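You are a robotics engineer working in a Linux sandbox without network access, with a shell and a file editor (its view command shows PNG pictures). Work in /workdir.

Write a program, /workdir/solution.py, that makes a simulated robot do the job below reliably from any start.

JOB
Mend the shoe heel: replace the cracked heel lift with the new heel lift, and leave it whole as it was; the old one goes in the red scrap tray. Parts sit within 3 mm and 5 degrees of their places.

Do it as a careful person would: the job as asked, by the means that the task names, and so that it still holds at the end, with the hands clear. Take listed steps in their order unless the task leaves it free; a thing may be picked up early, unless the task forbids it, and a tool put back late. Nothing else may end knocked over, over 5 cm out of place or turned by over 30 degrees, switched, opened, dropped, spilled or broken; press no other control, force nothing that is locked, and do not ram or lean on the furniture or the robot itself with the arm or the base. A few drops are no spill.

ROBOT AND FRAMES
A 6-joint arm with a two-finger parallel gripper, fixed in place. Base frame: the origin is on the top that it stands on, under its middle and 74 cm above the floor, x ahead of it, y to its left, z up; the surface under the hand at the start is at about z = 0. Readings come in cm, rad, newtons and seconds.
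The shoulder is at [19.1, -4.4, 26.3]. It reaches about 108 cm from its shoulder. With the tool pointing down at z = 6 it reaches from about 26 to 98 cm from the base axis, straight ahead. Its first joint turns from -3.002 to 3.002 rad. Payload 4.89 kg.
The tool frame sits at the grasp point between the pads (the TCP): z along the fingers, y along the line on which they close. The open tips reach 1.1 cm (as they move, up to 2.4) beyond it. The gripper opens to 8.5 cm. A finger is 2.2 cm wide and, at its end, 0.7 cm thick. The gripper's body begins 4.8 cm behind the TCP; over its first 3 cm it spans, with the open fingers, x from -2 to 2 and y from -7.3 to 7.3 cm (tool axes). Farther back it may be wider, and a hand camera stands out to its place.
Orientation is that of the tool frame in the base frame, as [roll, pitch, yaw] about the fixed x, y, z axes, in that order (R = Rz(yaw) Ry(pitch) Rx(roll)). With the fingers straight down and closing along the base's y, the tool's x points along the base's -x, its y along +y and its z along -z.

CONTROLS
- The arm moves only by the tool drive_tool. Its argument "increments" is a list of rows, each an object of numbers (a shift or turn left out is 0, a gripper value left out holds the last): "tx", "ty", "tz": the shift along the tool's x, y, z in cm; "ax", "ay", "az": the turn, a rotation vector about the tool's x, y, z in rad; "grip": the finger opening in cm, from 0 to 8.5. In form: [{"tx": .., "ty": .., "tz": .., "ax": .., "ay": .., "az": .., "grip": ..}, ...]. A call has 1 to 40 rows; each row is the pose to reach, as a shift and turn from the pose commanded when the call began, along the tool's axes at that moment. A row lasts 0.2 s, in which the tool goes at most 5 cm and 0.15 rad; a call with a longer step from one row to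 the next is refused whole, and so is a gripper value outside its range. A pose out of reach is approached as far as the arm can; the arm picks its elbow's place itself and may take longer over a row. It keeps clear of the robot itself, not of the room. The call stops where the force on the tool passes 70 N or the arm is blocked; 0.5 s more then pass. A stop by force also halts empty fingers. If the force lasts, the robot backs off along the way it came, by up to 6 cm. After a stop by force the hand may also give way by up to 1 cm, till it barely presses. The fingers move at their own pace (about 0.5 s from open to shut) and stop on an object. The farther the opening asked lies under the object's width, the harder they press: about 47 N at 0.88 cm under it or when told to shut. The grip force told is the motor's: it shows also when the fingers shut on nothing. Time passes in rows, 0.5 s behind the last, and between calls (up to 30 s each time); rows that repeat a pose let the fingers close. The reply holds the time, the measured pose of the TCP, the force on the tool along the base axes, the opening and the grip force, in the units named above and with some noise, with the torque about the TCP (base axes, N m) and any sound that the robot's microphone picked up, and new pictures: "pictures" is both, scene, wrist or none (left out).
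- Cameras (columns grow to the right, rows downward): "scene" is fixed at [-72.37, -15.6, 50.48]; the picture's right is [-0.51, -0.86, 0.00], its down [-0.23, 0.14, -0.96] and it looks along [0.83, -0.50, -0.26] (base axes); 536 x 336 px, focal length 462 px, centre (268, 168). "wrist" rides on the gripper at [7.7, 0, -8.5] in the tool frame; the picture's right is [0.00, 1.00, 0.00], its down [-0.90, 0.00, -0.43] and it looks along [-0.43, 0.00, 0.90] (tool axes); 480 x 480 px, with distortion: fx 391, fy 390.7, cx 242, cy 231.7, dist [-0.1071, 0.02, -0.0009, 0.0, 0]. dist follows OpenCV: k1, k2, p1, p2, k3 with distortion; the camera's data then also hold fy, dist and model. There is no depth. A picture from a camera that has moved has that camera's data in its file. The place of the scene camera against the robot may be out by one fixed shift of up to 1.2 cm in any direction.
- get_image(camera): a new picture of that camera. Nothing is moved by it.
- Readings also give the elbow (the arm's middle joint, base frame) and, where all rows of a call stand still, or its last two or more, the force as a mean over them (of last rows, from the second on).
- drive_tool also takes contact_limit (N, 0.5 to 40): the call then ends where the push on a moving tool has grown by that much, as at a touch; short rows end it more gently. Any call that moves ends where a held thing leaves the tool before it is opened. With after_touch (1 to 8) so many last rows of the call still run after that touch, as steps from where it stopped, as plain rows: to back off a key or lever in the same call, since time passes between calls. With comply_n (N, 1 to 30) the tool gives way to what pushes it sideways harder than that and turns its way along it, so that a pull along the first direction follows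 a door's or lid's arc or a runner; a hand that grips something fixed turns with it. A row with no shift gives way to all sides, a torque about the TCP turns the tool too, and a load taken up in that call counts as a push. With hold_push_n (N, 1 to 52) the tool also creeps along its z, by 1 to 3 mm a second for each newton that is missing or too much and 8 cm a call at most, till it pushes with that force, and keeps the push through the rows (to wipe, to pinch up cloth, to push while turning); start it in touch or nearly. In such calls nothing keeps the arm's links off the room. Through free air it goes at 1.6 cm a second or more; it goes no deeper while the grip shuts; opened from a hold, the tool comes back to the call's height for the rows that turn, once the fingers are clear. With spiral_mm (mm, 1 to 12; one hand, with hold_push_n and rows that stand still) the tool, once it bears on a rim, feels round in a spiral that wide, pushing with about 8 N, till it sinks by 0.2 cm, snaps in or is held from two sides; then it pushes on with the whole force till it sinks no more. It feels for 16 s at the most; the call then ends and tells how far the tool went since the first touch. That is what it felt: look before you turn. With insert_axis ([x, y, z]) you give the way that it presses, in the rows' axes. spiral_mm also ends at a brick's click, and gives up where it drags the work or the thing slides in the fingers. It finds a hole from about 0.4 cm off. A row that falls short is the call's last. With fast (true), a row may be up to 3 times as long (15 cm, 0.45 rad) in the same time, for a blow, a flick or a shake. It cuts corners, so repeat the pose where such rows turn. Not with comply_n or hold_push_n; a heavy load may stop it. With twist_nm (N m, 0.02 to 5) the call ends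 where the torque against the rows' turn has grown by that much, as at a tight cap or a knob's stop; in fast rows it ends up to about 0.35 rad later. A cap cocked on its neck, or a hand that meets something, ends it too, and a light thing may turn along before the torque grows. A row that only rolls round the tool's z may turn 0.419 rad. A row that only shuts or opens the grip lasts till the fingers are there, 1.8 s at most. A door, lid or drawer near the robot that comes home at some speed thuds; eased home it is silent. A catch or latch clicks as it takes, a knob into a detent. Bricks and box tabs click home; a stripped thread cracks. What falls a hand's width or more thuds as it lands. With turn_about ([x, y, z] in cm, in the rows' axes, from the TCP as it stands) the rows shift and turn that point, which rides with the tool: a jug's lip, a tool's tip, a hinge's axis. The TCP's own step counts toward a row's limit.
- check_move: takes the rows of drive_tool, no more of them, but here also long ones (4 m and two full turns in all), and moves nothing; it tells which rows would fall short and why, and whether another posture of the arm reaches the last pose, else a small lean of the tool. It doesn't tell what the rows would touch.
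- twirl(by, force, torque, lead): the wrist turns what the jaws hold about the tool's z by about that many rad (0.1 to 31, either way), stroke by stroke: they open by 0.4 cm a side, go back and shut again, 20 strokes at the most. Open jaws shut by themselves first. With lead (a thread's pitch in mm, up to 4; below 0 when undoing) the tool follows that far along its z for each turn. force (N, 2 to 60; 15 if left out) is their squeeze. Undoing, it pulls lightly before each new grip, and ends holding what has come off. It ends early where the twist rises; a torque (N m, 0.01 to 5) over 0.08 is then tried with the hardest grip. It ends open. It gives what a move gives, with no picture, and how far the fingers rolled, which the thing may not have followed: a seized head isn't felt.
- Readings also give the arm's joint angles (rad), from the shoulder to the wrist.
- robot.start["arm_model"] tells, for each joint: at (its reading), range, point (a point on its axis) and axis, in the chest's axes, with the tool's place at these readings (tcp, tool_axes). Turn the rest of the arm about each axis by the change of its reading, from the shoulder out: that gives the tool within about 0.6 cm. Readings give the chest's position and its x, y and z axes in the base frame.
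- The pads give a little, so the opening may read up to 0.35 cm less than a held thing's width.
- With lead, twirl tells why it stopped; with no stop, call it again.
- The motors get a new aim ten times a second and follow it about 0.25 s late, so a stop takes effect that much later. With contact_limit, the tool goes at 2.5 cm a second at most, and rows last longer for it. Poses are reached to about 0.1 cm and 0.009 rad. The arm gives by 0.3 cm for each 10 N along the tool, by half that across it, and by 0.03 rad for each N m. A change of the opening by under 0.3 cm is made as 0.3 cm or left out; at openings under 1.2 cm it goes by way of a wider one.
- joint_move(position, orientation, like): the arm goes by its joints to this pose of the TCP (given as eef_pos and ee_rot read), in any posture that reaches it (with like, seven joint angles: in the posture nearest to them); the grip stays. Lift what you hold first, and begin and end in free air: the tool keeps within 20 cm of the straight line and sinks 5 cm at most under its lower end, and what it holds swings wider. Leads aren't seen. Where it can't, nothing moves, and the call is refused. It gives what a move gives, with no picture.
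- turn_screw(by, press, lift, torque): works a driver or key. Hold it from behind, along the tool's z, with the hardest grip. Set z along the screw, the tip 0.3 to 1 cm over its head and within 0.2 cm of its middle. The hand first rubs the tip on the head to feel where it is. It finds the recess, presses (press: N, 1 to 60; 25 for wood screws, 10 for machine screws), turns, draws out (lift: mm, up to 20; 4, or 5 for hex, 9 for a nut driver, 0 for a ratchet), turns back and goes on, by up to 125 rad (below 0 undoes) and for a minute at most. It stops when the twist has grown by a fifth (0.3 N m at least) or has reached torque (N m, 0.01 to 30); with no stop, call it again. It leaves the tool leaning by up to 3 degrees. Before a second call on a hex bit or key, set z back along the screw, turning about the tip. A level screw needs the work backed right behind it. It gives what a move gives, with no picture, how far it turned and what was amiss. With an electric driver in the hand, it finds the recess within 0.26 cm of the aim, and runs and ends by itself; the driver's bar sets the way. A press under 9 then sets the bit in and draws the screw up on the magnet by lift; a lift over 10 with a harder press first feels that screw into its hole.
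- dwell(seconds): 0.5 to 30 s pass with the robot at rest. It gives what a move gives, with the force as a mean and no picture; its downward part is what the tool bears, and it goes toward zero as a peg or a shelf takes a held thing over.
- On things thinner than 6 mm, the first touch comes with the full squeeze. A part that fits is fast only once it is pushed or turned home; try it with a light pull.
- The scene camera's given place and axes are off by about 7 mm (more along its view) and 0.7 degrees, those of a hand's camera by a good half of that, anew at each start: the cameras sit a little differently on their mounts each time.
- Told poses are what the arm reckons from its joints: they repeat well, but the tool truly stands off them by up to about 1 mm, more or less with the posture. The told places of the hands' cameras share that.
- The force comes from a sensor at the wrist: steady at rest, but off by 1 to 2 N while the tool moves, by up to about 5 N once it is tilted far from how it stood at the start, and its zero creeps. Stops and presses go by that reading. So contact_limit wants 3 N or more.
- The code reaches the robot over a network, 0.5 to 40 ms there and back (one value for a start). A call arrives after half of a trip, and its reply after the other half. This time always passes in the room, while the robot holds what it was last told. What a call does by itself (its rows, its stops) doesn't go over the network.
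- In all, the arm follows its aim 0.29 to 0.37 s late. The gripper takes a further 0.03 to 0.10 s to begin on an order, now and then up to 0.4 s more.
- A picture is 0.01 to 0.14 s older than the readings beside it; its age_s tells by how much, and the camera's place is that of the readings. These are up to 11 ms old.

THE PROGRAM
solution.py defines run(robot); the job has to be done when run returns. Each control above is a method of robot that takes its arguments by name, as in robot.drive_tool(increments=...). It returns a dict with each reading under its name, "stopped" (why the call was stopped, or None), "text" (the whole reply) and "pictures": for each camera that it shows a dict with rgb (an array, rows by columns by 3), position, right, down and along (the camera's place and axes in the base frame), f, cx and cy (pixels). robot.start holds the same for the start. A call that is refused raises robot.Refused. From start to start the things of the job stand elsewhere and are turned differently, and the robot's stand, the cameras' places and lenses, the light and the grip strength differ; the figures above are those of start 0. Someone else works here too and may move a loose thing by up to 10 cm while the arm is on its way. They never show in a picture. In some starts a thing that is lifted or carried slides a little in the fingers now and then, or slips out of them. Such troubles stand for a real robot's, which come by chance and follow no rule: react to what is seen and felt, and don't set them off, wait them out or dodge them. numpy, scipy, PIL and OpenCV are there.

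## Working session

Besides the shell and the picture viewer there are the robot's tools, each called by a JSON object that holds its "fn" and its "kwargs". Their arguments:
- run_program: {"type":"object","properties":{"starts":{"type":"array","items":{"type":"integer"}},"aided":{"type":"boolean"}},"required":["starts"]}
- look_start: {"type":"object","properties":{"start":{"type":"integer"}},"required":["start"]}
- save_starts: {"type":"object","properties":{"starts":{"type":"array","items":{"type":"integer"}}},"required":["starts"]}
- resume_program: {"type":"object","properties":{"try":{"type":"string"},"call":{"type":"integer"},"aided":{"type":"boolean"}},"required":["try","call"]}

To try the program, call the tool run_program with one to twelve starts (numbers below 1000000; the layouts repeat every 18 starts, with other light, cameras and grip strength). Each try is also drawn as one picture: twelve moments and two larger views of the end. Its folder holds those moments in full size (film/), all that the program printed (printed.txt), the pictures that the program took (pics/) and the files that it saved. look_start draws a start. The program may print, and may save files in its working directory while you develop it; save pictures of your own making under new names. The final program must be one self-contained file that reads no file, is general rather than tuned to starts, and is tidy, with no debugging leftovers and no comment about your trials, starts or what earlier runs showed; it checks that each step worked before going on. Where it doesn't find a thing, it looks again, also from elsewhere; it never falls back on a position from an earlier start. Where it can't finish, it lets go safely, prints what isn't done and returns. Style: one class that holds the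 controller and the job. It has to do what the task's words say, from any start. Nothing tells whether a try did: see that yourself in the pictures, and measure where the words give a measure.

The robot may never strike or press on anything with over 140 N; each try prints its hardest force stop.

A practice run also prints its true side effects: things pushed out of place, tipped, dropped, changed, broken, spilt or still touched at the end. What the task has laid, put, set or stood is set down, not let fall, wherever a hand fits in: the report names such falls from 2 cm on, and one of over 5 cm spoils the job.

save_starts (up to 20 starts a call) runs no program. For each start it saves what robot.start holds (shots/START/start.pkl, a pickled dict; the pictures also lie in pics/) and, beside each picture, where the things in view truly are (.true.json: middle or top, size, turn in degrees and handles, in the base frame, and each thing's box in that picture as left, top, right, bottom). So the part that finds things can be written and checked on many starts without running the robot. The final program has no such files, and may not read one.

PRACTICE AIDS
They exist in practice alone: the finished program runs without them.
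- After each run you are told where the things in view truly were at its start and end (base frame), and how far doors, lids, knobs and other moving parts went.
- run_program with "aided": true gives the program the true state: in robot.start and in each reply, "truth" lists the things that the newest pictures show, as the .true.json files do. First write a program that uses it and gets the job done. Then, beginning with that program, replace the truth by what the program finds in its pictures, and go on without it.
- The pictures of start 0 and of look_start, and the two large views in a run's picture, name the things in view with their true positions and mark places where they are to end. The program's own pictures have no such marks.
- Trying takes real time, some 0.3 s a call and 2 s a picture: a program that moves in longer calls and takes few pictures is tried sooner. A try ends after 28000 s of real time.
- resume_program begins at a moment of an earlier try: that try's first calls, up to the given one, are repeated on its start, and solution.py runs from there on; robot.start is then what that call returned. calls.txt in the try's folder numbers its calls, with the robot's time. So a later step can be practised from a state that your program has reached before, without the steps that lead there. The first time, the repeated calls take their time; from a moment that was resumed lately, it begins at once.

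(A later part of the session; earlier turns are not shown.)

{"fn": "run_program", "kwargs": {"starts": [45,46,47,48,49,50], "aided": true}}

```text
start 45: the program ran to its end; ended at 523 s after 285 calls; force stops 0; side effects: none; picture: runs/021_start45/film.png
truly, at the start (base frame, cm): new heel lift middle [63.1, -36.2, 14.5], turned -179.0 degrees; pale heel lift middle [67.2, -47.2, 27.3], turned -135.0 degrees; dark heel lift middle [67.2, -47.2, 28.3], turned -135.0 degrees; black rubber heel tip middle [67.2, -47.2, 29.3], turned -135.0 degrees; cracked heel lift middle [67.2, -47.2, 26.3], turned -135.0 degrees; heel scrap top [47.7, -51.9, 14.4], turned -135.0 degrees; red scrap tray middle [47.7, -51.9, 15.2], turned -135.0 degrees
truly, at the end (base frame, cm): new heel lift middle [67.2, -47.3, 26.3], turned -135.0 degrees; pale heel lift middle [67.2, -47.2, 27.3], turned -136.0 degrees; dark heel lift middle [67.2, -47.3, 28.3], turned -135.0 degrees; black rubber heel tip middle [67.2, -47.2, 29.3], turned -135.0 degrees; cracked heel lift middle [47.1, -51.4, 14.9], turned -75.0 degrees; heel scrap top [47.7, -51.9, 14.4], turned -135.0 degrees; red scrap tray middle [47.7, -51.9, 15.2], turned -135.0 degrees; leaflet middle [83.6, -66.6, 27.3], turned -130.0 degrees
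Setback: the dark heel lift left the fingers.
Setback: the pale heel lift left the fingers.
Setback: the rubber heel tip was not gripped.
The heel is mended and the cracked lift lies in the scrap tray.

start 46: the program ran to its end; ended at 747 s after 421 calls; force stops 0; side effects: none; picture: runs/021_start46/film.png
truly, at the start (base frame, cm): new heel lift middle [69.6, 29.2, 14.5], turned -30.0 degrees; pale heel lift middle [75.9, 14.1, 27.3], turned -90.0 degrees; dark heel lift middle [75.9, 14.1, 28.3], turned -90.0 degrees; black rubber heel tip middle [75.9, 14.1, 29.3], turned -90.0 degrees; cracked heel lift middle [75.9, 14.1, 26.3], turned -90.0 degrees; heel scrap top [65.4, -3.0, 14.4], turned -90.0 degrees
truly, at the end (base frame, cm): new heel lift middle [75.9, 14.1, 26.3], turned -90.0 degrees; pale heel lift middle [75.9, 14.1, 27.3], turned -90.0 degrees; dark heel lift middle [75.9, 14.1, 28.3], turned -90.0 degrees; black rubber heel tip middle [75.9, 14.1, 29.3], turned -90.0 degrees; cracked heel lift middle [64.8, -2.9, 14.9], turned -30.0 degrees; heel scrap top [65.4, -3.0, 14.4], turned -90.0 degrees; red scrap tray middle [65.4, -3.0, 15.2], turned -90.0 degrees; leaflet middle [93.6, 4.2, 27.3], turned -97.0 degrees; sole oil bottle middle [100.9, -36.0, 22.5], turned -87.0 degrees
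Setback: the dark heel lift left the fingers.
Setback: the pale heel lift left the fingers.
Setback: the pale heel lift left the fingers.
Setback: the pale heel lift left the fingers.
Setback: the pale heel lift left the fingers.
Setback: the dark heel lift is not where it was.
The heel is mended and the cracked lift lies in the scrap tray.

start 47: the program ran to its end; ended at 493 s after 282 calls; force stops 0; side effects: none; picture: runs/021_start47/film.png
truly, at the start (base frame, cm): new heel lift middle [22.8, -54.2, 0.5], turned 164.0 degrees; pale heel lift middle [25.9, -65.9, 13.3], turned -90.0 degrees; dark heel lift middle [25.9, -65.9, 14.3], turned -90.0 degrees; black rubber heel tip middle [25.9, -65.9, 15.3], turned -90.0 degrees; cracked heel lift middle [25.9, -65.9, 12.3], turned -90.0 degrees; heel scrap top [15.4, -83.0, 0.4], turned -90.0 degrees
truly, at the end (base frame, cm): new heel lift middle [25.9, -66.0, 12.3], turned -90.0 degrees; pale heel lift middle [25.9, -65.9, 13.3], turned -90.0 degrees; dark heel lift middle [25.9, -65.9, 14.3], turned -90.0 degrees; black rubber heel tip middle [25.9, -65.9, 15.3], turned -90.0 degrees; cracked heel lift middle [14.6, -83.2, 0.9], turned -30.0 degrees; heel scrap top [15.4, -83.0, 0.4], turned -90.0 degrees; red scrap tray middle [15.4, -83.0, 1.2], turned -90.0 degrees; leaflet middle [49.7, -73.3, 13.3], turned -84.0 degrees
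Setback: the new heel lift left the fingers.
Setback: the new heel lift is not where it was.
Setback: the pale heel lift left the fingers.
The heel is mended and the cracked lift lies in the scrap tray.

start 48: the program ran to its end; ended at 647 s after 354 calls; force stops 0; side effects: none; picture: runs/021_start48/film.png
truly, at the start (base frame, cm): new heel lift middle [71.7, -27.0, 14.5], turned -114.0 degrees; pale heel lift middle [70.7, -43.7, 27.3], turned -135.0 degrees; dark heel lift middle [70.7, -43.7, 28.3], turned -135.0 degrees; black rubber heel tip middle [70.7, -43.7, 29.3], turned -135.0 degrees; cracked heel lift middle [70.7, -43.7, 26.3], turned -135.0 degrees; heel scrap top [51.2, -48.4, 14.4], turned -135.0 degrees
truly, at the end (base frame, cm): new heel lift middle [70.7, -43.7, 26.3], turned -135.0 degrees; pale heel lift middle [70.7, -43.6, 27.3], turned -134.0 degrees; dark heel lift middle [70.7, -43.7, 28.3], turned -135.0 degrees; black rubber heel tip middle [70.7, -43.7, 29.3], turned -135.0 degrees; cracked heel lift middle [51.1, -48.5, 14.9], turned -135.0 degrees; heel scrap top [51.2, -48.4, 14.4], turned -135.0 degrees; red scrap tray middle [51.2, -48.4, 15.2], turned -135.0 degrees; leaflet middle [81.6, -62.7, 27.3], turned -138.0 degrees
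Setback: the rubber heel tip left the fingers.
Setback: the cracked heel lift left the fingers.
Setback: the cracked heel lift left the fingers.
Setback: the cracked heel lift could not be gripped where it lay.
Setback: the dark heel lift left the fingers.
Setback: the dark heel lift left the fingers.
The heel is mended and the cracked lift lies in the scrap tray.

start 49: the program ran to its end; ended at 642 s after 498 calls; force stops 0; side effects: heel worn was dropped, not set down; picture: runs/021_start49/film.png
truly, at the start (base frame, cm): new heel lift middle [55.6, 12.5, 0.5], turned -121.0 degrees; pale heel lift middle [75.9, 25.9, 13.3], turned 0.0 degrees; dark heel lift middle [75.9, 25.9, 14.3], turned 0.0 degrees; black rubber heel tip middle [75.9, 25.9, 15.3], turned 0.0 degrees; cracked heel lift middle [75.9, 25.9, 12.3], turned 0.0 degrees; heel scrap top [75.2, 14.1, 0.4], turned -17.0 degrees
truly, at the end (base frame, cm): new heel lift middle [55.6, 12.5, 0.5], turned -121.0 degrees; pale heel lift middle [63.2, 34.4, 0.5], turned 71.0 degrees; dark heel lift middle [71.6, 2.0, 0.5], turned 12.0 degrees; black rubber heel tip middle [65.9, 3.8, 0.5], turned 0.0 degrees; cracked heel lift middle [73.7, 13.7, 0.9], turned -122.0 degrees; heel scrap top [75.2, 14.1, 0.4], turned -17.0 degrees; red scrap tray middle [75.2, 14.1, 1.2], turned -17.0 degrees; letter o type middle [42.7, 16.3, 2.0], turned 0.0 degrees; letter e type middle [42.7, 21.7, 2.0], turned 0.0 degrees; letter s type middle [42.7, 27.1, 2.0], turned 0.0 degrees; type board middle [40.0, 24.4, 0.6], turned 0.0 degrees; letter d type middle [37.3, 21.7, 2.0], turned 0.0 degrees; leaflet middle [67.6, 54.7, 13.3], turned 2.0 degrees; blank type space middle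 [37.3, 27.1, 1.8], turned 0.0 degrees; letter l type middle [37.3, 32.5, 2.0], turned 0.0 degrees
Setback: the rubber heel tip left the fingers.
Setback: the dark heel lift left the fingers.
Setback: the dark heel lift left the fingers.
Setback: the pale heel lift left the fingers.
Setback: a spot on the table was not free.
Setback: the pale heel lift left the fingers.
Setback: the cracked heel lift left the fingers.
Setback: the cracked heel lift could not be gripped where it lay.
Setback: the cracked heel lift could not be gripped where it lay.
Setback: the cracked heel lift could not be gripped where it lay.
Setback: the cracked heel lift could not be gripped where it lay.
Setback: the cracked heel lift could not be gripped where it lay.
Setback: the cracked heel lift could not be gripped where it lay.
Setback: the cracked heel lift could not be gripped where it lay.
Setback: the cracked heel lift could not be gripped where it lay.
Not done: putting the cracked heel lift in the scrap tray.
Not done: building the heel on the new heel lift.
Not done: pressing the rubber heel tip home and checking the heel.

start 50: the program ran to its end; ended at 447 s after 246 calls; force stops 0; side effects: none; picture: runs/021_start50/film.png
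truly, at the start (base frame, cm): new heel lift middle [46.8, 23.9, 0.5], turned -11.0 degrees; pale heel lift middle [65.9, 25.9, 13.3], turned 0.0 degrees; dark heel lift middle [65.9, 25.9, 14.3], turned 0.0 degrees; black rubber heel tip middle [65.9, 25.9, 15.3], turned 0.0 degrees; cracked heel lift middle [65.9, 25.9, 12.3], turned 0.0 degrees; heel scrap top [83.0, 15.4, 0.4], turned 0.0 degrees; letter s type middle [32.7, 27.1, 2.0], turned 0.0 degrees; letter l type middle [27.3, 32.5, 2.0], turned 0.0 degrees; blank type space middle [27.3, 27.1, 1.8], turned 0.0 degrees; letter e type middle [32.7, 21.7, 2.0], turned 0.0 degrees; letter d type middle [27.3, 21.7, 2.0], turned 0.0 degrees; type board middle [30.0, 24.4, 0.6], turned 0.0 degrees; letter o type middle [32.7, 16.3, 2.0], turned 0.0 degrees; letter m type middle [27.3, 16.3, 2.0], turned 0.0 degrees; black end stop middle [16.2, 30.9, 0.6], turned 0.0 degrees; leaflet middle [66.1, 44.4, 13.3], turned 5.0 degrees
truly, at the end (base frame, cm): new heel lift middle [65.9, 25.9, 12.3], turned 0.0 degrees; pale heel lift middle [65.9, 25.9, 13.3], turned 0.0 degrees; dark heel lift middle [65.9, 25.9, 14.3], turned 0.0 degrees; black rubber heel tip middle [65.9, 25.9, 15.3], turned 0.0 degrees; cracked heel lift middle [83.1, 14.5, 0.9], turned 60.0 degrees; heel scrap top [83.0, 15.4, 0.4], turned 0.0 degrees; red scrap tray middle [83.0, 15.4, 1.2], turned 0.0 degrees; leaflet middle [66.1, 44.4, 13.3], turned 5.0 degrees
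Setback: the rubber heel tip left the fingers.
Setback: the pale heel lift left the fingers.
The heel is mended and the cracked lift lies in the scrap tray.
```

```bash
cd /workdir; ls; wc -l src.py; sed -n 1,420p src.py
```

```text
__pycache__
dev
pics
runs
sheet.py
shots
solution.py
src.py
start0
view
1198 src.py
"""Mend a stacked shoe heel.

The layers come off the heel's two pins one by one and are parked on the table, the cracked
lift goes in the scrap tray, and the heel is built up again on the new lift.

Lengths are in cm, angles in rad, forces in N. A pose is a 4 x 4 matrix in the base frame.
A lift's frame lies in the middle of its top face with x toward the straight edge. The shoe's
frame lies on the table under the heel with x toward the toe. The hand's frame lies at the TCP,
with z up the fingers and x the way that the camera looks.
"""
from collections import Counter
from functools import cache
from itertools import combinations, cycle, islice, product
from operator import itemgetter
from types import SimpleNamespace

import cv2
import numpy as np
from scipy.optimize import least_squares
from scipy.spatial import cKDTree
from scipy.spatial.transform import Rotation

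TIP, DARK, PALE = "rubber heel tip", "dark heel lift", "pale heel lift"
CRACKED, NEW, TRAY = "cracked heel lift", "new heel lift", "scrap tray"
OLD_STACK = (CRACKED, PALE, DARK, TIP)
NEW_STACK = (NEW, PALE, DARK, TIP)

# Colours against the table's: log(red / green), log(green / blue), log(green); mean and spread.
COLOURS = {
    TIP: ((0.01, -0.02, -1.5), (0.10, 0.10, 0.6)),
    DARK: ((0.35, 0.27, -1.6), (0.12, 0.12, 0.5)),
    PALE: ((0.17, 0.31, -0.45), (0.10, 0.10, 0.5)),
    CRACKED: ((0.05, 0.09, -0.8), (0.08, 0.08, 0.35)),
    NEW: ((0.49, 0.44, -0.95), (0.13, 0.13, 0.5)),
    "sole": ((0.21, 0.34, -0.35), (0.10, 0.12, 0.5)),
    "upper": ((0.48, 0.33, -1.1), (0.12, 0.10, 0.4)),
    TRAY: ((0.82, 0.06, -1.2), (0.42, 0.12, 1.0)),
}

LIFT_THICKNESS, LIFT_RADIUS, LIFT_HALF_LENGTH = 1.0, 2.5, 2.6
SEAT_HEIGHT, PIN_HEIGHT, HEEL_HEIGHT = 11.8, 15.3, 15.8
SHOE_X = (-3.2, -2.0, 0.0, 6.0, 10.0, 14.5, 18.0, 21.0, 22.4)
SHOE_HALF_WIDTH = (0.8, 2.4, 3.0, 3.0, 3.8, 4.5, 4.0, 2.4, 0.8)
SHOE_BOTTOM = (7.0, 7.0, 7.0, 7.0, 8.0, 11.0, 12.0, 12.5, 13.5)
SHOE_TOP = (11.8, 11.8, 11.8, 12.5, 14.5, 15.5, 15.5, 15.0, 14.5)
TRAY_HALF, TRAY_RIM, TRAY_FLOOR = (6.5, 4.75), 2.4, 0.4

WIDE, OPEN, EASED, GRIPPING, PRESSING = 8.5, 6.6, 5.8, 4.0, 1.5
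FINGER_REACH = ((0.0, 2.0, 4.0, 5.0, 6.0, 7.0, 8.5), (2.44, 2.46, 2.29, 2.13, 1.94, 1.66, 1.13))
GRIP_AHEAD, GRIP_DEPTH = 0.7, 0.75
TRAVEL_HEIGHT, SURVEY_HEIGHT = 20.5, 27.5
CAMERA_BEHIND, CAMERA_ABOVE, WRIST_ABOVE = 7.7, 8.5, 24.2
MOST_STEPS, MOST_REPEATS = 150, 8


class Trouble(Exception):
    """A step did not work out."""


def pose(position=(0.0, 0.0, 0.0), yaw=0.0, pitch=0.0, roll=0.0):
    matrix = np.eye(4)
    matrix[:3, :3] = Rotation.from_euler("ZYX", [yaw, pitch, roll]).as_matrix()
    matrix[:3, 3] = position
    return matrix


def finger_reach(opening):
    """How far the fingertips stand beyond the TCP."""
    return np.interp(opening, *FINGER_REACH)


def grasp_pose(ahead, yaw=0.0, lean=0.0):
    """The hand's pose in a lift's frame, with the fingertips at its sides and just above its underside."""
    tips = pose((ahead, 0.0, 1.1 * abs(np.sin(lean)) - GRIP_DEPTH), yaw, lean)
    return tips @ pose((0.0, 0.0, finger_reach(2 * LIFT_RADIUS)))


HAND_TO_TOOL = pose(pitch=np.pi)
GRASP, SLANTED_GRASP = grasp_pose(GRIP_AHEAD), grasp_pose(1.4, np.pi, np.radians(50))
FLAT, ON_EDGE = pose((0.0, 0.0, LIFT_THICKNESS)), pose((0.0, 0.0, LIFT_HALF_LENGTH), pitch=np.pi / 2)
OTHER_FACE = pose((0.0, 0.0, -LIFT_THICKNESS), roll=np.pi)
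NUDGE = 1e-3
NUDGES = [pose(change[:3], *change[3:]) for change in NUDGE * np.eye(6)]


def angles(matrix):
    return Rotation.from_matrix(matrix[:3, :3]).as_euler("ZYX")


def raised(matrix, height):
    return pose((0.0, 0.0, height)) @ matrix


def apply(matrix, points):
    return np.asarray(points) @ matrix[:3, :3].T + matrix[:3, 3]


def between(frame, other):
    """The pose `other` as seen from `frame`."""
    return np.linalg.inv(frame) @ other


def wrap(angle):
    return (angle + np.pi) % (2 * np.pi) - np.pi


def unit(vector):
    return vector / np.linalg.norm(vector, axis=-1, keepdims=True)


def bearing(point):
    return np.arctan2(point[1], point[0])


def twist(hand):
    """How far the hand is turned about its fingers out of the arm's plane."""
    wrist = apply(hand, (0.0, 0.0, WRIST_ABOVE))
    across = np.cross((0.0, 0.0, 1.0), wrist)
    return np.arctan2(across @ hand[:3, 0], across @ hand[:3, 1])


def turns(degrees):
    """Angles all round, so many degrees apart."""
    return np.radians(np.arange(0, 360, degrees))


def grid(xs, ys, zs=(0.0,)):
    return np.array(list(product(xs, ys, zs)))


def best(scored):
    """The (score, result) pair with the highest score."""
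    return max(scored, key=itemgetter(0), default=(0.0, None))


def ranked(costed):
    """The results of (cost, result) pairs, cheapest first."""
    return [result for _, result in sorted(costed, key=itemgetter(0))]


def lift_distance(x, y):
    """Signed distance from a lift's outline."""
    round_back = np.hypot(np.minimum(x + LIFT_HALF_LENGTH - LIFT_RADIUS, 0), y) - LIFT_RADIUS
    return np.maximum(round_back, x - LIFT_HALF_LENGTH)


def tray_distance(x, y):
    return np.maximum(abs(x) - TRAY_HALF[0], abs(y) - TRAY_HALF[1])


def sole_distance(x, y):
    sides = abs(y) - np.interp(x, SHOE_X, SHOE_HALF_WIDTH)
    return np.maximum(sides, np.maximum(LIFT_HALF_LENGTH - x, x - SHOE_X[-1]))


@cache
def lift_outline():
    """Points round a lift's top face and their outward normals."""
    turn = np.linspace(0.5 * np.pi, 1.5 * np.pi, 34)
    normals = [(np.cos(a), np.sin(a), 0.0) for a in turn]
    points = [LIFT_RADIUS * np.array(n) + (LIFT_RADIUS - LIFT_HALF_LENGTH, 0, 0) for n in normals]
    for x, side in product(np.linspace(0.15, 2.3, 10), (-1.0, 1.0)):
        points.append((x, side * LIFT_RADIUS, 0.0))
        normals.append((0.0, side, 0.0))
    for y in np.linspace(-2.2, 2.2, 22):
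        points.append((LIFT_HALF_LENGTH, y, 0.0))
        normals.append((1.0, 0.0, 0.0))
    return np.array(points), np.array(normals)


def lift_face(margin=0.0):
    """Points that fill a lift's top face, grown by a margin."""
    points = grid(*[np.arange(-6.0, 6.1, 0.4)] * 2)
    return points[lift_distance(points[:, 0], points[:, 1]) <= margin]


def tray_rim():
    points = grid(np.linspace(-1, 1, 27) * TRAY_HALF[0], np.linspace(-1, 1, 20) * TRAY_HALF[1])
    return points[tray_distance(points[:, 0], points[:, 1]) > -0.6]


def shoe_body(layers=4):
    """Points that fill the shoe, its stand and so many layers of the heel."""
    points = grid(np.arange(-3.2, 22.6, 0.8), np.arange(-4.5, 4.6, 0.75), np.arange(7.0, 16.1, 1.0))
    x, y, z = points.T
    inside = ((abs(y) <= np.interp(x, SHOE_X, SHOE_HALF_WIDTH))
              & (z >= np.interp(x, SHOE_X, SHOE_BOTTOM)) & (z <= np.interp(x, SHOE_X, SHOE_TOP) + 0.5))
    heel = (lift_distance(x, y) < 0.2) & (z > SEAT_HEIGHT) & (z < SEAT_HEIGHT + layers * LIFT_THICKNESS + 0.5)
    plate = grid(np.linspace(-4.3, 9.6, 24), np.linspace(-4.4, 4.4, 16), (1.2,))
    post = grid((0.5, 2.0, 3.5), (-1.5, 0.0, 1.5), np.arange(1.0, 7.0))
    return np.vstack([points[inside | heel], plate, post])


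def centred(in_hand):
    """A lift's pose in the hand once the fingers have centred and squared it."""
    quarters = np.round(angles(in_hand)[0] / (np.pi / 2))
    lean = np.arctan2(in_hand[0, 2], in_hand[2, 2])
    return pose(in_hand[:3, 3] * (1, 0, 1), pitch=lean) @ pose(yaw=quarters * np.pi / 2)


def clearance(hand, opening, points):
    """How far the hand keeps from the points while it comes along its fingers to this pose."""
    jaw, reach = opening / 2, finger_reach(opening)
    back, front, side, bottom = np.array([
        (-1.1, 1.1, jaw + 0.8, -reach),
        (-1.1, 1.1, jaw + 1.5, 1.0 - reach),
        (-2.0, 2.0, jaw + 3.1, 3.8 - reach),
        (-2.0, 2.0, 6.2 + 0.28 * jaw, 4.0),
        (-3.9, 3.9, 3.9, 7.8),
        (-10.0, 5.6, 1.9, 7.3),
        (-6.0, 6.0, 6.0, 16.0)]).T
    x, y, z = apply(np.linalg.inv(hand), points).T[..., None]
    gaps = np.array([np.maximum(back - x, x - front), abs(y) - side, bottom - z])
    return (np.linalg.norm(np.maximum(gaps, 0), axis=0) + np.minimum(gaps.max(axis=0), 0)).min()


def make_view(picture):
    """A picture with its camera, and its colours taken against the table's."""
    rgb = picture["rgb"].astype(np.float32)
    red, green, blue = np.moveaxis(np.log(cv2.GaussianBlur(rgb, (0, 0), 1.2) + 8), 2, 0)
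    colour = np.dstack([red - green, green - blue, green])
    grey = colour[::4, ::4].reshape(-1, 3)
    chroma = np.hypot(grey[:, 0], grey[:, 1])
    grey = grey[chroma <= max(0.27, np.percentile(chroma, 10))]
    colour -= np.median(grey[grey[:, 2] >= np.percentile(grey[:, 2], 45)], axis=0)
    told = np.eye(4)
    told[:3] = np.column_stack([picture[key] for key in ("right", "down", "along", "position")])
    lens = np.array([[picture["f"], 0, picture["cx"]],
                     [0, picture.get("fy", picture["f"]), picture["cy"]], [0, 0, 1]], float)
    return SimpleNamespace(rgb=rgb, colour=colour, told=told, camera=told, lens=lens,
                           distortion=np.array(picture.get("dist", np.zeros(5)), float),
                           clear=np.ones(rgb.shape[:2], np.float32))


def project(view, points):
    """Pixels of points in the base frame; those far out of sight land outside the picture."""
    local = apply(np.linalg.inv(view.camera), points)
    x, y = np.moveaxis(local[..., :2] / np.maximum(local[..., 2:], 1e-3), -1, 0)
    x, y = np.clip(x, -1.2, 1.2), np.clip(y, -1.2, 1.2)
    k1, k2, p1, p2, k3 = view.distortion
    r = x * x + y * y
    radial = 1 + r * (k1 + r * (k2 + r * k3))
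    bent = np.stack([x * radial + 2 * p1 * x * y + p2 * (r + 2 * x * x),
                     y * radial + p1 * (r + 2 * y * y) + 2 * p2 * x * y], axis=-1)
    return bent * np.diag(view.lens)[:2] + view.lens[:2, 2]


def sight_lines(view, pixels):
    """Unit vectors toward pixels, in the camera's frame."""
    flat = cv2.undistortPoints(np.array(pixels, float).reshape(-1, 1, 2), view.lens, view.distortion)
    lines = np.column_stack([flat.reshape(-1, 2), np.ones(len(flat))])
    return lines / np.linalg.norm(lines, axis=1, keepdims=True)


def sample(image, pixels):
    """The image's values at pixels; zero outside it."""
    where = np.atleast_3d(pixels[None] if pixels.ndim == 2 else pixels).astype(np.float32)
    values = cv2.remap(image, where[..., 0], where[..., 1], cv2.INTER_LINEAR)
    return values[0] if pixels.ndim == 2 else values


def likeness(colour, name):
    mean, spread = np.float32(COLOURS[name])
    return np.exp(-0.5 * (((colour - mean) / spread) ** 2).sum(axis=-1) ** 2 / 3)


def colour_name(view, place):
    """The part that has the colour of this top face; None if there is none."""
    pixels = project(view, apply(place, lift_face(-0.5)))
    colours = sample(view.colour, pixels)[sample(view.clear, pixels) > 0.99]
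    if len(colours) < 20:
        return None
    colour = np.median(colours, axis=0)
    distance, name = min((np.linalg.norm((colour - COLOURS[name][0]) / COLOURS[name][1]), name)
                         for name in (*OLD_STACK, NEW))
    return name if distance < 3 else None


def is_bare(view, points):
    """Whether the view shows nothing but table at the points."""
    pixels = project(view, points)
    colours = sample(view.colour, pixels)[sample(view.clear, pixels) > 0.99]
    odd = (abs(colours[:, :2]).max(axis=1) > 0.1) | (colours[:, 2] < -0.8)
    return len(colours) > 0.6 * len(points) and odd.mean() < 0.03


def shows_tread(view, place):
    """Whether the tip's top face is its ribbed one."""
    along = np.arange(-1.6, 2.0, 0.05)
    points = grid(along, (-1.2, -0.9, -0.6, 0.6, 0.9, 1.2))
    profile = sample(view.rgb, project(view, apply(place, points))).reshape(len(along), -1).mean(axis=1)
    ripple = profile - np.polyval(np.polyfit(along, profile, 2), along)
    return ripple.std() > 0.033 * (profile.mean() + 10)


def match(views, plane, half, step, shapes, yaws, size):
    """Find coloured shapes in a plane, within `half` of its origin.

    `shapes` holds (colour, distance function, width of the rim that is of another colour), and
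    none reaches farther than `size`. Returns the best score, at most 1, and its pose.
    """
    margin = int(np.ceil(size / step))
    count = int(np.ceil(half / step)) + margin
    x, y = np.meshgrid(*[np.arange(-count, count + 1) * step] * 2)
    points = apply(plane, np.dstack([x, y, np.zeros_like(x)]))
    pixels = [project(view, points) for view in views]
    seen = [sample(view.clear, at) for view, at in zip(views, pixels)]
    colours = [sample(view.colour, at) for view, at in zip(views, pixels)]
    maps = [sum(s * (likeness(c, name) - 0.5) for s, c in zip(seen, colours)) / np.maximum(sum(seen), 1)
            for name, _, _ in shapes]
    near = (slice(count - margin, count + margin + 1),) * 2
    found = []
    for yaw in yaws:
        along = x[near] * np.cos(yaw) + y[near] * np.sin(yaw)
        across = y[near] * np.cos(yaw) - x[near] * np.sin(yaw)
        scores = 0
        for values, (_, distance, rim) in zip(maps, shapes):
            away = distance(along, across)
            inside, outside = (away <= 0) & (away > -2 * rim), (away > 0) & (away <= rim)
            kernel = np.float32(inside / inside.sum() - outside / outside.sum())
            scores = scores + cv2.matchTemplate(np.float32(values), kernel, cv2.TM_CCORR) / len(shapes)
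        row, column = np.unravel_index(scores.argmax(), scores.shape)
        at = (row + margin, column + margin)
        found.append((float(scores[row, column]), plane @ pose((x[at], y[at], 0.0), yaw)))
    return best(found)


def pattern(name):
    """The shapes, yaws and size by which to match the tray or a lift."""
    if name == TRAY:
        return [(TRAY, tray_distance, 0.9)], turns(6) / 2, 9.2
    return [(name, lift_distance, 0.8)], turns(10), 4.5


def find_edges(view, pixels, normals, reach):
    """How far along the normals the clearest edge lies from each pixel, and how clear it is."""
    steps = np.arange(-reach - 1.5, reach + 1.6, 0.5)
    line = pixels[:, None] + steps[None, :, None] * normals[:, None]
    aside = (normals[:, ::-1] * (1, -1))[:, None]
    profile = sum(sample(view.rgb, line + shift * aside) for shift in (-1.5, 0, 1.5)) / 3
    level = profile.mean(axis=(1, 2))[:, None, None] + 10
    light = level * ((profile + 10) / level) ** 2 / 2
    slope = np.linalg.norm(light[:, 4:] - light[:, :-4], axis=2)
    steps = steps[2:-2]
    index = (slope * np.exp(-0.5 * (steps / reach) ** 2))[:, 1:-1].argmax(axis=1) + 1
    before, peak, after = (slope[np.arange(len(index)), index + k] for k in (-1, 0, 1))
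    shift = np.clip(0.5 * (after - before) / np.maximum(2 * peak - before - after, 1e-3), -1, 1)
    contrast = peak / (level.ravel() + 20)
    return steps[index] + 0.5 * shift, np.clip((contrast - 0.06) / 0.12, 0, 1)


def outline_misfit(view, lift, reach, depth, creases):
    """How far a lift's outline lies from the view's edges, and how that changes with its pose.

    Sides that face the camera end `depth` under the top. With `creases`, their upper edges count too.
    """
    outline, normals = lift_outline()
    toward = between(lift, view.camera)[:3, 3] - outline
    side_height = depth * view.lens[0, 0] * (toward * normals).sum(axis=1) / (toward ** 2).sum(axis=1)
    creased = creases & (side_height > reach + 1)
    points = np.vstack([outline - np.outer(side_height > 0, (0, 0, depth)), outline[creased]])
    along = np.cross(np.vstack([normals, normals[creased]]), (0, 0, 0.05))
    pixels = project(view, apply(lift, points))
    across = unit(project(view, apply(lift, points + along)) - pixels + 1e-9)[:, ::-1] * (1, -1)
    slopes = [((project(view, apply(lift @ nudge, points)) - pixels) * across).sum(axis=1) / NUDGE
              for nudge in NUDGES]
    rows = np.column_stack([*find_edges(view, pixels, across, reach), *slopes])
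    return rows[sample(view.clear, pixels) > 0.99]


def fit_lift(views, guess, slack, depth=0.85, creases=False):
    """Fit a lift's outline to the edges in the views.

    `slack` tells how far the guess may be out (x, y, z, yaw, pitch, roll). Returns the share of
    the outline that lies on edges, and the pose.
    """
    change, stiffness = np.zeros(6), np.diag(4.0 / np.square(slack))
    for reach in (8, 6, 4, 3, 3, 3):
        lift = guess @ pose(change[:3], *change[3:])
        rows = np.vstack([outline_misfit(view, lift, reach, depth, creases) for view in views])
        offset, clearness, slope = rows[:, 0], rows[:, 1], rows[:, 2:]
        weighted = slope.T * (clearness / (1 + (offset / (0.3 * reach)) ** 2))
        change += np.linalg.solve(weighted @ slope + stiffness, weighted @ offset - stiffness @ change)
    share = ((abs(offset) < 1.3) & (clearness > 0.3)).sum() / max(len(rows), 60)
    return float(share), guess @ pose(change[:3], *change[3:])


def search_lift(views, guesses, slack):
    """Fit a lift from the guesses turned every way, then from random poses near the best fit so far."""
    chance = np.random.default_rng()
    found = best(fit_lift(views, guess @ pose(yaw=yaw), slack, creases=True)
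                 for guess, yaw in product(guesses, turns(30)))
    for change in chance.normal(0, slack, (int(200 * (1 - found[0])), 6)):
        start = found[1] @ pose(change[:3], *change[3:]) @ pose(yaw=chance.choice([0.0, 0.0, *turns(90)]))
        found = best([found, fit_lift(views, start, slack, creases=True)])
    return found


def fit_resting(views, guesses):
    """Fit a lift that lies near one of the guesses: flat, or tilted if that fits better."""
    flat = search_lift(views, guesses, (0.6, 0.6, 0.6, 0.2, 1e-4, 1e-4))
    if flat[0] > 0.92:
        return flat
    tilted = search_lift(views, guesses, (0.4, 0.4, 0.4, 0.15, 0.25, 0.25))
    return tilted if tilted[0] > flat[0] + 0.04 and tilted[1][2, 2] < 0.995 else flat


def feature_pairs(views):
    """For each two views, the sight lines of the features that both show."""
    sift, matcher = cv2.SIFT_create(contrastThreshold=0.012), cv2.BFMatcher()
    features = []
    for view in views:
        grey = cv2.normalize(view.rgb.mean(axis=2), None, 0, 255, cv2.NORM_MINMAX, cv2.CV_8U)
        marks, codes = sift.detectAndCompute(grey, np.uint8(view.clear))
        if len(marks) > 1:
            features.append((view, sight_lines(view, [np.subtract(m.pt, 0.25) for m in marks]), codes))
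    pairs = []
    for (first, lines, codes), (second, other_lines, other_codes) in combinations(features, 2):
        good = [nearest for nearest, rival in matcher.knnMatch(codes, other_codes, k=2)
                if nearest.distance < 0.75 * rival.distance]
```

```bash
cd /workdir; sed -n 420,830p src.py
```

```text
                if nearest.distance < 0.75 * rival.distance]
        if good and np.linalg.norm(first.told[:3, 3] - second.told[:3, 3]) > 3:
            pairs.append((first.told, lines[[m.queryIdx for m in good]],
                          second.told, other_lines[[m.trainIdx for m in good]]))
    return pairs


def cross_lines(pairs, mount):
    """Where matched sight lines meet, by what angle they miss, and at what angle they cross."""
    points, misses, spreads = [], [], []
    for told, lines, other_told, other_lines in pairs:
        first, second = told @ mount, other_told @ mount
        a, b = lines @ first[:3, :3].T, other_lines @ second[:3, :3].T
        base, normal = second[:3, 3] - first[:3, 3], np.cross(a, b)
        spread = np.linalg.norm(normal, axis=1) + 1e-9
        distance = (np.cross(base, b) * normal).sum(axis=1) / spread ** 2
        points.append(first[:3, 3] + distance[:, None] * a)
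        misses.append(normal @ base / np.sqrt((np.cross(base, a) ** 2 + np.cross(base, b) ** 2).sum(axis=1)))
        spreads.append(spread * (distance > 5))
    return np.vstack(points), np.concatenate(misses), np.concatenate(spreads)


class HeelMender:
    """The arm's controller and the job."""

    def __init__(self, robot):
        self.robot = robot
        self.state = robot.start
        self.chance = np.random.default_rng()
        self.hints = cycle(self.shoe_hints())
        self.mount = np.eye(4)
        self.shoe = None
        self.scenery = np.zeros((0, 3))
        self.survey_views = []
        self.stack = list(OLD_STACK)
        self.places = {}
        self.missing = [TRAY, NEW]
        self.failed_grasps = Counter()
        self.taken_spots = []
        self.held = None
        self.in_hand = np.eye(4)
        self.surveyed = self.scrapped = self.fastened = self.inspected = False

    # ----- moving -----

    @property
    def hand(self):
        tool = pose(self.state["eef_pos"], *self.state["ee_rot"][::-1])
        return tool @ HAND_TO_TOOL

    @property
    def table(self):
        return self.shoe[2, 3]

    def last_joint_at(self, goal):
        """About where the wrist's last joint stands at the goal, and the turn that takes it there."""
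        hand, now = self.hand, self.state["joint angles"][-1]
        joint = wrap(now + twist(hand) - twist(goal))
        about = now - joint + wrap(bearing(goal[:3, 3]) - bearing(hand[:3, 3]))
        return joint, about + wrap(angles(goal)[0] - angles(hand)[0] - about)

    def row_to(self, goal):
        change = between(self.hand @ HAND_TO_TOOL, goal @ HAND_TO_TOOL)
        values = [*change[:3, 3], *Rotation.from_matrix(change[:3, :3]).as_rotvec()]
        return dict(zip(("tx", "ty", "tz", "ax", "ay", "az"), map(float, values)))

    def rows_to(self, goal, step):
        """Rows for a straight way to the goal that turns the way the wrist allows."""
        start = self.hand
        shift, turn = goal[:3, 3] - start[:3, 3], angles(goal) - angles(start)
        turn[0] = self.last_joint_at(goal)[1]
        count = int(max(np.linalg.norm(shift) / step, np.linalg.norm(turn) / 0.12)) + 1
        return [self.row_to(pose(start[:3, 3] + share * shift, *(angles(start) + share * turn)))
                for share in np.arange(1, count + 1) / count]

    def can_reach(self, goal):
        """Whether the last joint turns far enough, and the other joints reach the goal and the way to it."""
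        way = [goal] if self.shoe is None else [raised(self.drawn_back(goal), 0.5), goal]
        joints = np.array([self.last_joint_at(stop)[0] for stop in way])
        if abs(joints).max() > 2.85 or np.ptp(joints) > np.pi:
            return False
        unturned = pose(yaw=joints[0] - self.state["joint angles"][-1])
        rows = [self.row_to(stop @ unturned) for stop in way]
        return "fall short" not in self.robot.check_move(increments=rows)["text"]

    def drive(self, rows, **options):
        """Run rows; tells whether a touch or a blockage ended them."""
        try:
            self.state = self.robot.drive_tool(increments=rows, **options)
        except self.robot.Refused as refusal:
            raise Trouble(f"a move was refused ({refusal})") from refusal
        self.fastened |= "snap" in self.state["text"]
        emptied = "left the tool" in str(self.state["stopped"])
        if self.held and (emptied or self.state["gripper_width"] < 4.5):
            raise self.lose(self.release(), "left the fingers")
        return bool(self.state["stopped"]) and not emptied

    def advance(self, goal, step, **options):
        """Go straight to the goal by `step` cm a row; tells whether something was met on the way."""
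        for _ in range(4):
            rows = self.rows_to(goal, step)
            if self.drive((rows + rows[-1:] * 2)[:40], **options):
                return True
            if len(rows) <= 40 and np.linalg.norm(self.hand[:3, 3] - goal[:3, 3]) < 0.4:
                return False
        raise Trouble("the hand did not get where it should")

    def move(self, goal, step=3.0, **options):
        if self.advance(goal, step, **options):
            raise Trouble("something was in the hand's way")

    def descend(self, goal):
        self.move(goal, 0.5, contact_limit=6.0)

    def feel(self, goal):
        """Go slowly until something is touched; tells whether it was."""
        return self.advance(goal, 0.15, contact_limit=4.5)

    def set_fingers(self, opening):
        self.drive([{"grip": float(opening)}] * 3)

    def drawn_back(self, goal):
        """The goal drawn back along the fingers till it lies above the shoe's height."""
        return goal @ pose((0.0, 0.0, max(0.0, self.table + TRAVEL_HEIGHT - goal[2, 3]) / goal[2, 2]))

    def rise(self):
        if self.shoe is not None and self.hand[2, 3] < self.table + TRAVEL_HEIGHT - 0.5:
            self.move(self.drawn_back(self.hand), 1.5)

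    def travel(self, goal):
        """Go over the shoe's height to the goal, or to above it if it lies lower."""
        self.rise()
        self.move(self.drawn_back(goal))

    # ----- what stands where -----

    def layer(self, index):
        """The pose of the heel's layer, counted from the sole."""
        return raised(self.shoe, SEAT_HEIGHT + (index + 1) * LIFT_THICKNESS)

    def fixtures(self):
        return np.vstack([apply(self.shoe, shoe_body(len(self.stack))), self.scenery])

    def obstacles(self, without=None):
        loose = [apply(place, tray_rim() if name == TRAY else lift_outline()[0])
                 for name, place in self.places.items() if name != without and name not in self.missing]
        return np.vstack([self.fixtures(), *loose])

    def lose(self, name, what):
        """Note that a thing has to be looked for; returns the trouble to raise."""
        if name not in self.missing:
            self.missing.append(name)
        return Trouble(f"the {name} {what}")

    def release(self):
        """Note that the held part is now loose; returns its name."""
        part, self.held = self.held, None
        self.places[part] = self.hand @ self.in_hand
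        return part

    def on_table(self, place):
        return place[2, 3] < self.table + LIFT_THICKNESS + 0.05

    def in_tray(self, place):
        x, y, z = between(self.places[TRAY], place)[:3, 3]
        return tray_distance(x, y) < -2 and z < -0.5

    def robot_side(self):
        """The sign of the shoe's y on the side where the robot stands."""
        return np.copysign(1.0, np.linalg.inv(self.shoe)[1, 3])

    def beside_heel(self):
        """A lift's pose next to the heel's top."""
        return self.layer(3) @ pose((0.0, 9.0 * self.robot_side(), 0.0))

    # ----- looking -----

    def look(self):
        """A picture from the hand's camera, with the fingers masked out."""
        view = make_view(self.robot.get_image(camera="wrist")["pictures"]["wrist"])
        view.camera = view.told @ self.mount
        rows, columns = np.indices(view.clear.shape)
        middle, half_gap = view.lens[0, 2], 14 * self.state["gripper_width"] - 14
        view.clear[(rows > 262) & (abs(columns - middle) > half_gap) | (rows > 465)] = 0
        return view

    def below(self, view, level):
        """The view with all masked out that stands or is held well above a level."""
        points = self.fixtures()
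        if self.held:
            face = apply(self.hand @ self.in_hand, lift_face(0.2))
            points = np.vstack([points, face, face - (0.0, 0.0, LIFT_THICKNESS)])
        points = points[points[:, 2] > level + 1.5]
        radii = 0.7 * view.lens[0, 0] / np.linalg.norm(points - view.camera[:3, 3], axis=1)
        clear = view.clear.copy()
        for (column, row), radius in zip(project(view, points), radii):
            cv2.circle(clear, (int(column), int(row)), int(radius), 0, -1)
        return SimpleNamespace(**{**vars(view), "clear": clear})

    def station(self, target, height, heading, slope=0.35):
        """The upright hand at a height from which the camera sees the target `slope` ahead per cm down."""
        ahead = CAMERA_BEHIND - slope * (height + CAMERA_ABOVE - target[2])
        return pose((target[0], target[1], height), heading) @ pose((ahead, 0.0, 0.0))

    def look_at(self, target, earlier=()):
        """Look at a point past what stands about it, and from another side than the earlier views."""
        fixtures = self.fixtures()
        above = fixtures[fixtures[:, 2] > target[2] + 1.5] - target
        height = max(self.table + TRAVEL_HEIGHT, target[2] + 8)
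        used = [unit(view.camera[:3, 3] - target) for view in earlier]
        choices = []
        for turn, slope in product(turns(20), (0.15,) if self.held else (0.2, 0.5, 0.8)):
            goal = self.station(target, height, angles(self.hand)[0] + turn, slope)
            line = unit(apply(goal, (-CAMERA_BEHIND, 0.0, CAMERA_ABOVE)) - target)
            free = np.linalg.norm(np.cross(above, line), axis=1).min(initial=3.5)
            novelty = min([0.7, *(np.linalg.norm(line - other) for other in used)])
            choices.append((0.2 * abs(self.last_joint_at(goal)[1]) + slope - free - 6 * novelty, goal))
        for goal in ranked(choices):
            if clearance(goal, WIDE, fixtures) > 3 and self.can_reach(goal):
                self.travel(goal)
                return [self.look()]
        return []

    def look_round(self, target, earlier=()):
        """Make up three views of a point from different sides."""
        views = list(earlier)
        for _ in range(3 - len(views)):
            views += self.look_at(target, views)
        return views

    # ----- surveying the shoe -----

    def shoe_hints(self):
        """Places to look for the shoe: behind leather in the scene picture, then all round."""
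        view = make_view(self.robot.start["pictures"]["scene"])
        leather = cv2.morphologyEx(np.uint8(likeness(view.colour, "upper") > 0.4), cv2.MORPH_OPEN, np.ones((3, 3)))
        _, _, stats, centres = cv2.connectedComponentsWithStats(leather)
        start = np.array(self.robot.start["eef_pos"])
        for blob, drop in product(1 + np.argsort(-stats[1:, cv2.CC_STAT_AREA])[:2], (27, 32, 22)):
            line = view.camera[:3, :3] @ sight_lines(view, [centres[blob]])[0]
            if line[2] < -0.05:
                yield view.camera[:3, 3] + line * (start[2] - drop - view.camera[2, 3]) / line[2]
        for turn in (0.0, -0.4, 0.4, -0.8, 0.8, -1.2, 1.2):
            for radius in (70, 50):
                heading = bearing(start) + turn
                yield np.array([radius * np.cos(heading), radius * np.sin(heading), start[2] - 27])

    def look_from_above(self, target):
        """Look at a point from no lower than the hand began, as closely as the arm reaches."""
        lowest = self.robot.start["eef_pos"][2]
        for back, extra in product((0, 8, 16, 24), (8, 0)):
            goal = self.station(target, lowest + extra, bearing(target), 0.42) @ pose((-back, 0, 0), 0, -back / 50)
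            if np.linalg.norm(goal[:2, 3]) > 35 and self.can_reach(goal):
                self.move(goal)
                return [self.look()]
        return []

    @staticmethod
    def match_shoe(views, centre, half, heights, yaws, step):
        """The best score of the tip and the sole at any of these heights, and the tip's pose."""
        shapes = [(TIP, lift_distance, 1.0), ("sole", sole_distance, 1.5)]
        return best(match(views, pose((*centre[:2], z)), half, step, shapes, yaws, 24.5) for z in heights)

    def find_shoe(self):
        """Get the shoe's pose to a cm or so."""
        heights = self.robot.start["eef_pos"][2] + HEEL_HEIGHT - np.arange(26.0, 51.0, 3.0)
        for hint in islice(self.hints, 20):
            views = self.look_from_above(hint)
            if not views:
                continue
            score, tip = self.match_shoe(views, hint, 30, heights, turns(8), 0.7)
            if score < 0.35:
                continue
            views += self.look_from_above(apply(tip, (8.0, 0.0, 0.0)))
            yaws = angles(tip)[0] + np.radians(np.arange(-12, 13, 2))
            score, tip = self.match_shoe(views, tip[:3, 3], 10, tip[2, 3] + np.arange(-7.0, 7.1), yaws, 0.4)
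            if score > 0.55:
                self.shoe = raised(tip, -HEEL_HEIGHT)
                self.survey_views = views
                return
        raise Trouble("the shoe was not found")

    def circle_heel(self):
        """Pictures of the heel and the table round it from many sides."""
        tip = apply(self.shoe, (0.0, 0.0, HEEL_HEIGHT))
        height, outward = self.table + SURVEY_HEIGHT, bearing(tip)
        leaning = pose((*tip[:2], height), outward) @ pose((-7.0, 0.0, 0.0), 0.0, -0.45)
        upright = [pose((*tip[:2], height), outward) @ pose((-2.0, 0.0, 0.0), turn)
                   for turn in (2.2, 1.1, 0.0, -1.1, -2.2, np.pi)]
        views = []
        for goal in [leaning] + sorted(upright, key=lambda goal: self.last_joint_at(goal)[0]):
            if self.can_reach(goal):
                self.move(goal)
                views.append(self.look())
        if len(views) < 4:
            raise Trouble("the heel is out of reach")
        return views

    def calibrate(self, views):
        """Work out how the camera truly sits on the hand; returns the points that several views show."""
        pairs = feature_pairs(views)
        if not pairs:
            raise Trouble("the pictures show too little to calibrate the camera by")
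        usual = np.array([0.4, 0.4, 0.4, 0.008, 0.008, 0.008])

        def misfit(error):
            misses = cross_lines(pairs, pose(error[:3], *error[3:]))[1] * views[0].lens[0, 0]
            return np.concatenate([misses, 0.3 * error / usual])

        error = np.zeros(6)
        for tolerance in (4.0, 1.5, 0.5):
            error = least_squares(misfit, error, loss="cauchy", f_scale=tolerance, x_scale=usual).x
        self.mount = pose(error[:3], *error[3:])
        for view in views:
            view.camera = view.told @ self.mount
        points, misses, spreads = cross_lines(pairs, self.mount)
        points = points[(abs(misses) < 0.002) & (spreads > 0.12)]
        if len(points) < 30:
            raise Trouble("the pictures show too little to calibrate the camera by")
        return points

    def map_scenery(self, points):
        """Keep the points that lie on tall things about the shoe, and fill the gaps between them."""
        points = points[(points[:, 2] > self.table + 2.8) & (points[:, 2] < self.table + 40)]
        points = points[cKDTree(apply(self.shoe, shoe_body())).query(points)[0] > 3.5]
        points = np.unique(np.round(points / 0.7), axis=0) * 0.7
        points = points[cKDTree(points).query_ball_point(points, 2.5, return_length=True) > 3]
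        gaps = points[cKDTree(points).query_pairs(8.0, output_type="ndarray")].mean(axis=1)
        self.scenery = np.unique(np.round(np.vstack([points, gaps])), axis=0)

    def measure_heel(self, views):
        """Get the shoe's pose to a millimetre from the outline of the tip and the dark lift."""
        tip = raised(self.shoe, HEEL_HEIGHT)
        yaws = angles(tip)[0] + np.radians(np.arange(-6, 7, 2))
        _, tip = self.match_shoe(views, tip[:3, 3], 2.5, tip[2, 3] + np.arange(-2.5, 2.6, 0.5), yaws, 0.2)
        for _ in range(2):
            share, tip = fit_lift(views, tip, (0.5, 0.5, 0.8, 0.1, 1e-4, 1e-4), 2 * LIFT_THICKNESS)
        if share < 0.5:
            raise Trouble("the heel's outline was not made out")
        self.shoe = raised(tip, -HEEL_HEIGHT)

    def touch_heel(self):
        """Touch the heel with the fingers nearly shut; returns the height of its top."""
        reach = finger_reach(PRESSING)
        on_top = self.layer(len(self.stack) - 1) @ pose((0.1, 0.0, reach))
        self.travel(on_top)
        self.set_fingers(PRESSING)
        if not self.feel(raised(on_top, -1.2)):
            raise Trouble("the heel's top was not felt")
        return self.hand[2, 3] - reach

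    def survey(self):
        """Find the shoe, calibrate the camera, and note what else stands tall."""
        self.rise()
        self.set_fingers(WIDE)
        self.shoe, self.mount = None, np.eye(4)
        self.find_shoe()
        views = self.circle_heel()
        self.survey_views += views
        points = self.calibrate(self.survey_views)
        self.measure_heel(views)
        error = self.touch_heel() - HEEL_HEIGHT - self.table
        self.shoe = raised(self.shoe, error)
        self.mount = between(views[-1].told, raised(views[-1].camera, error))
        self.map_scenery(points)
        self.surveyed = True

    # ----- finding loose things -----

    def spot(self, name, view):
        """The best match for a lift or the tray on the table in one view: its score and pose."""
        level = self.table + (TRAY_RIM if name == TRAY else LIFT_THICKNESS)
        camera, along = view.camera[:3, 3], view.camera[:3, 2]
        plane = pose(camera + along * (level - camera[2]) / along[2])
        return match([self.below(view, level)], plane, camera[2] - level, 0.25, *pattern(name))

    def search_points(self, name):
        """Where to look for a thing: where it was last, then farther and farther from there."""
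        if name not in self.places:
            self.places[name] = best(self.spot(name, view) for view in self.survey_views)[1]
        last = np.array([*self.places[name][:2, 3], self.table + LIFT_THICKNESS])
        across = np.multiply((28, 10, -8), self.robot_side())
        around = apply(self.shoe, grid((-20, -6, 8, 22), across, (LIFT_THICKNESS,)))
        return [last, *around[np.linalg.norm(around - last, axis=1).argsort()]]

    def find_tray(self):
        for target in self.search_points(TRAY):
            views = self.look_at(target)
            score, tray = best(self.spot(TRAY, view) for view in views)
            if 0.25 < score < 0.7:
                views = [self.below(view, tray[2, 3]) for view in self.look_round(tray[:3, 3], views)]
                score, tray = match(views, tray, 4.0, 0.25, *pattern(TRAY))
            if score > 0.55:
                self.places[TRAY] = tray
                return
        raise Trouble(f"the {TRAY} was not found")

    def examine(self, part, views, centre, half, heights, guesses=()):
        """How well a part fits the views within `half` of a point and at about these heights, and its pose."""
        if len(views) > 1:
            matches = [match(views, pose((*centre[:2], self.table + height)), half, 0.2, *pattern(part))
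                       for height in heights]
            likely = ranked((-score, raised(guess, 0.4)) for score, guess in matches if score > 0.15)
            if likely:
                share, place = fit_resting(views, [*guesses, *likely[:2]])
                if part in [colour_name(view, place) for view in views]:
                    return share, place
        return 0.0, None

    def seek_on_shoe(self, part):
        """The fits of a part on the heel and on the sole."""
```

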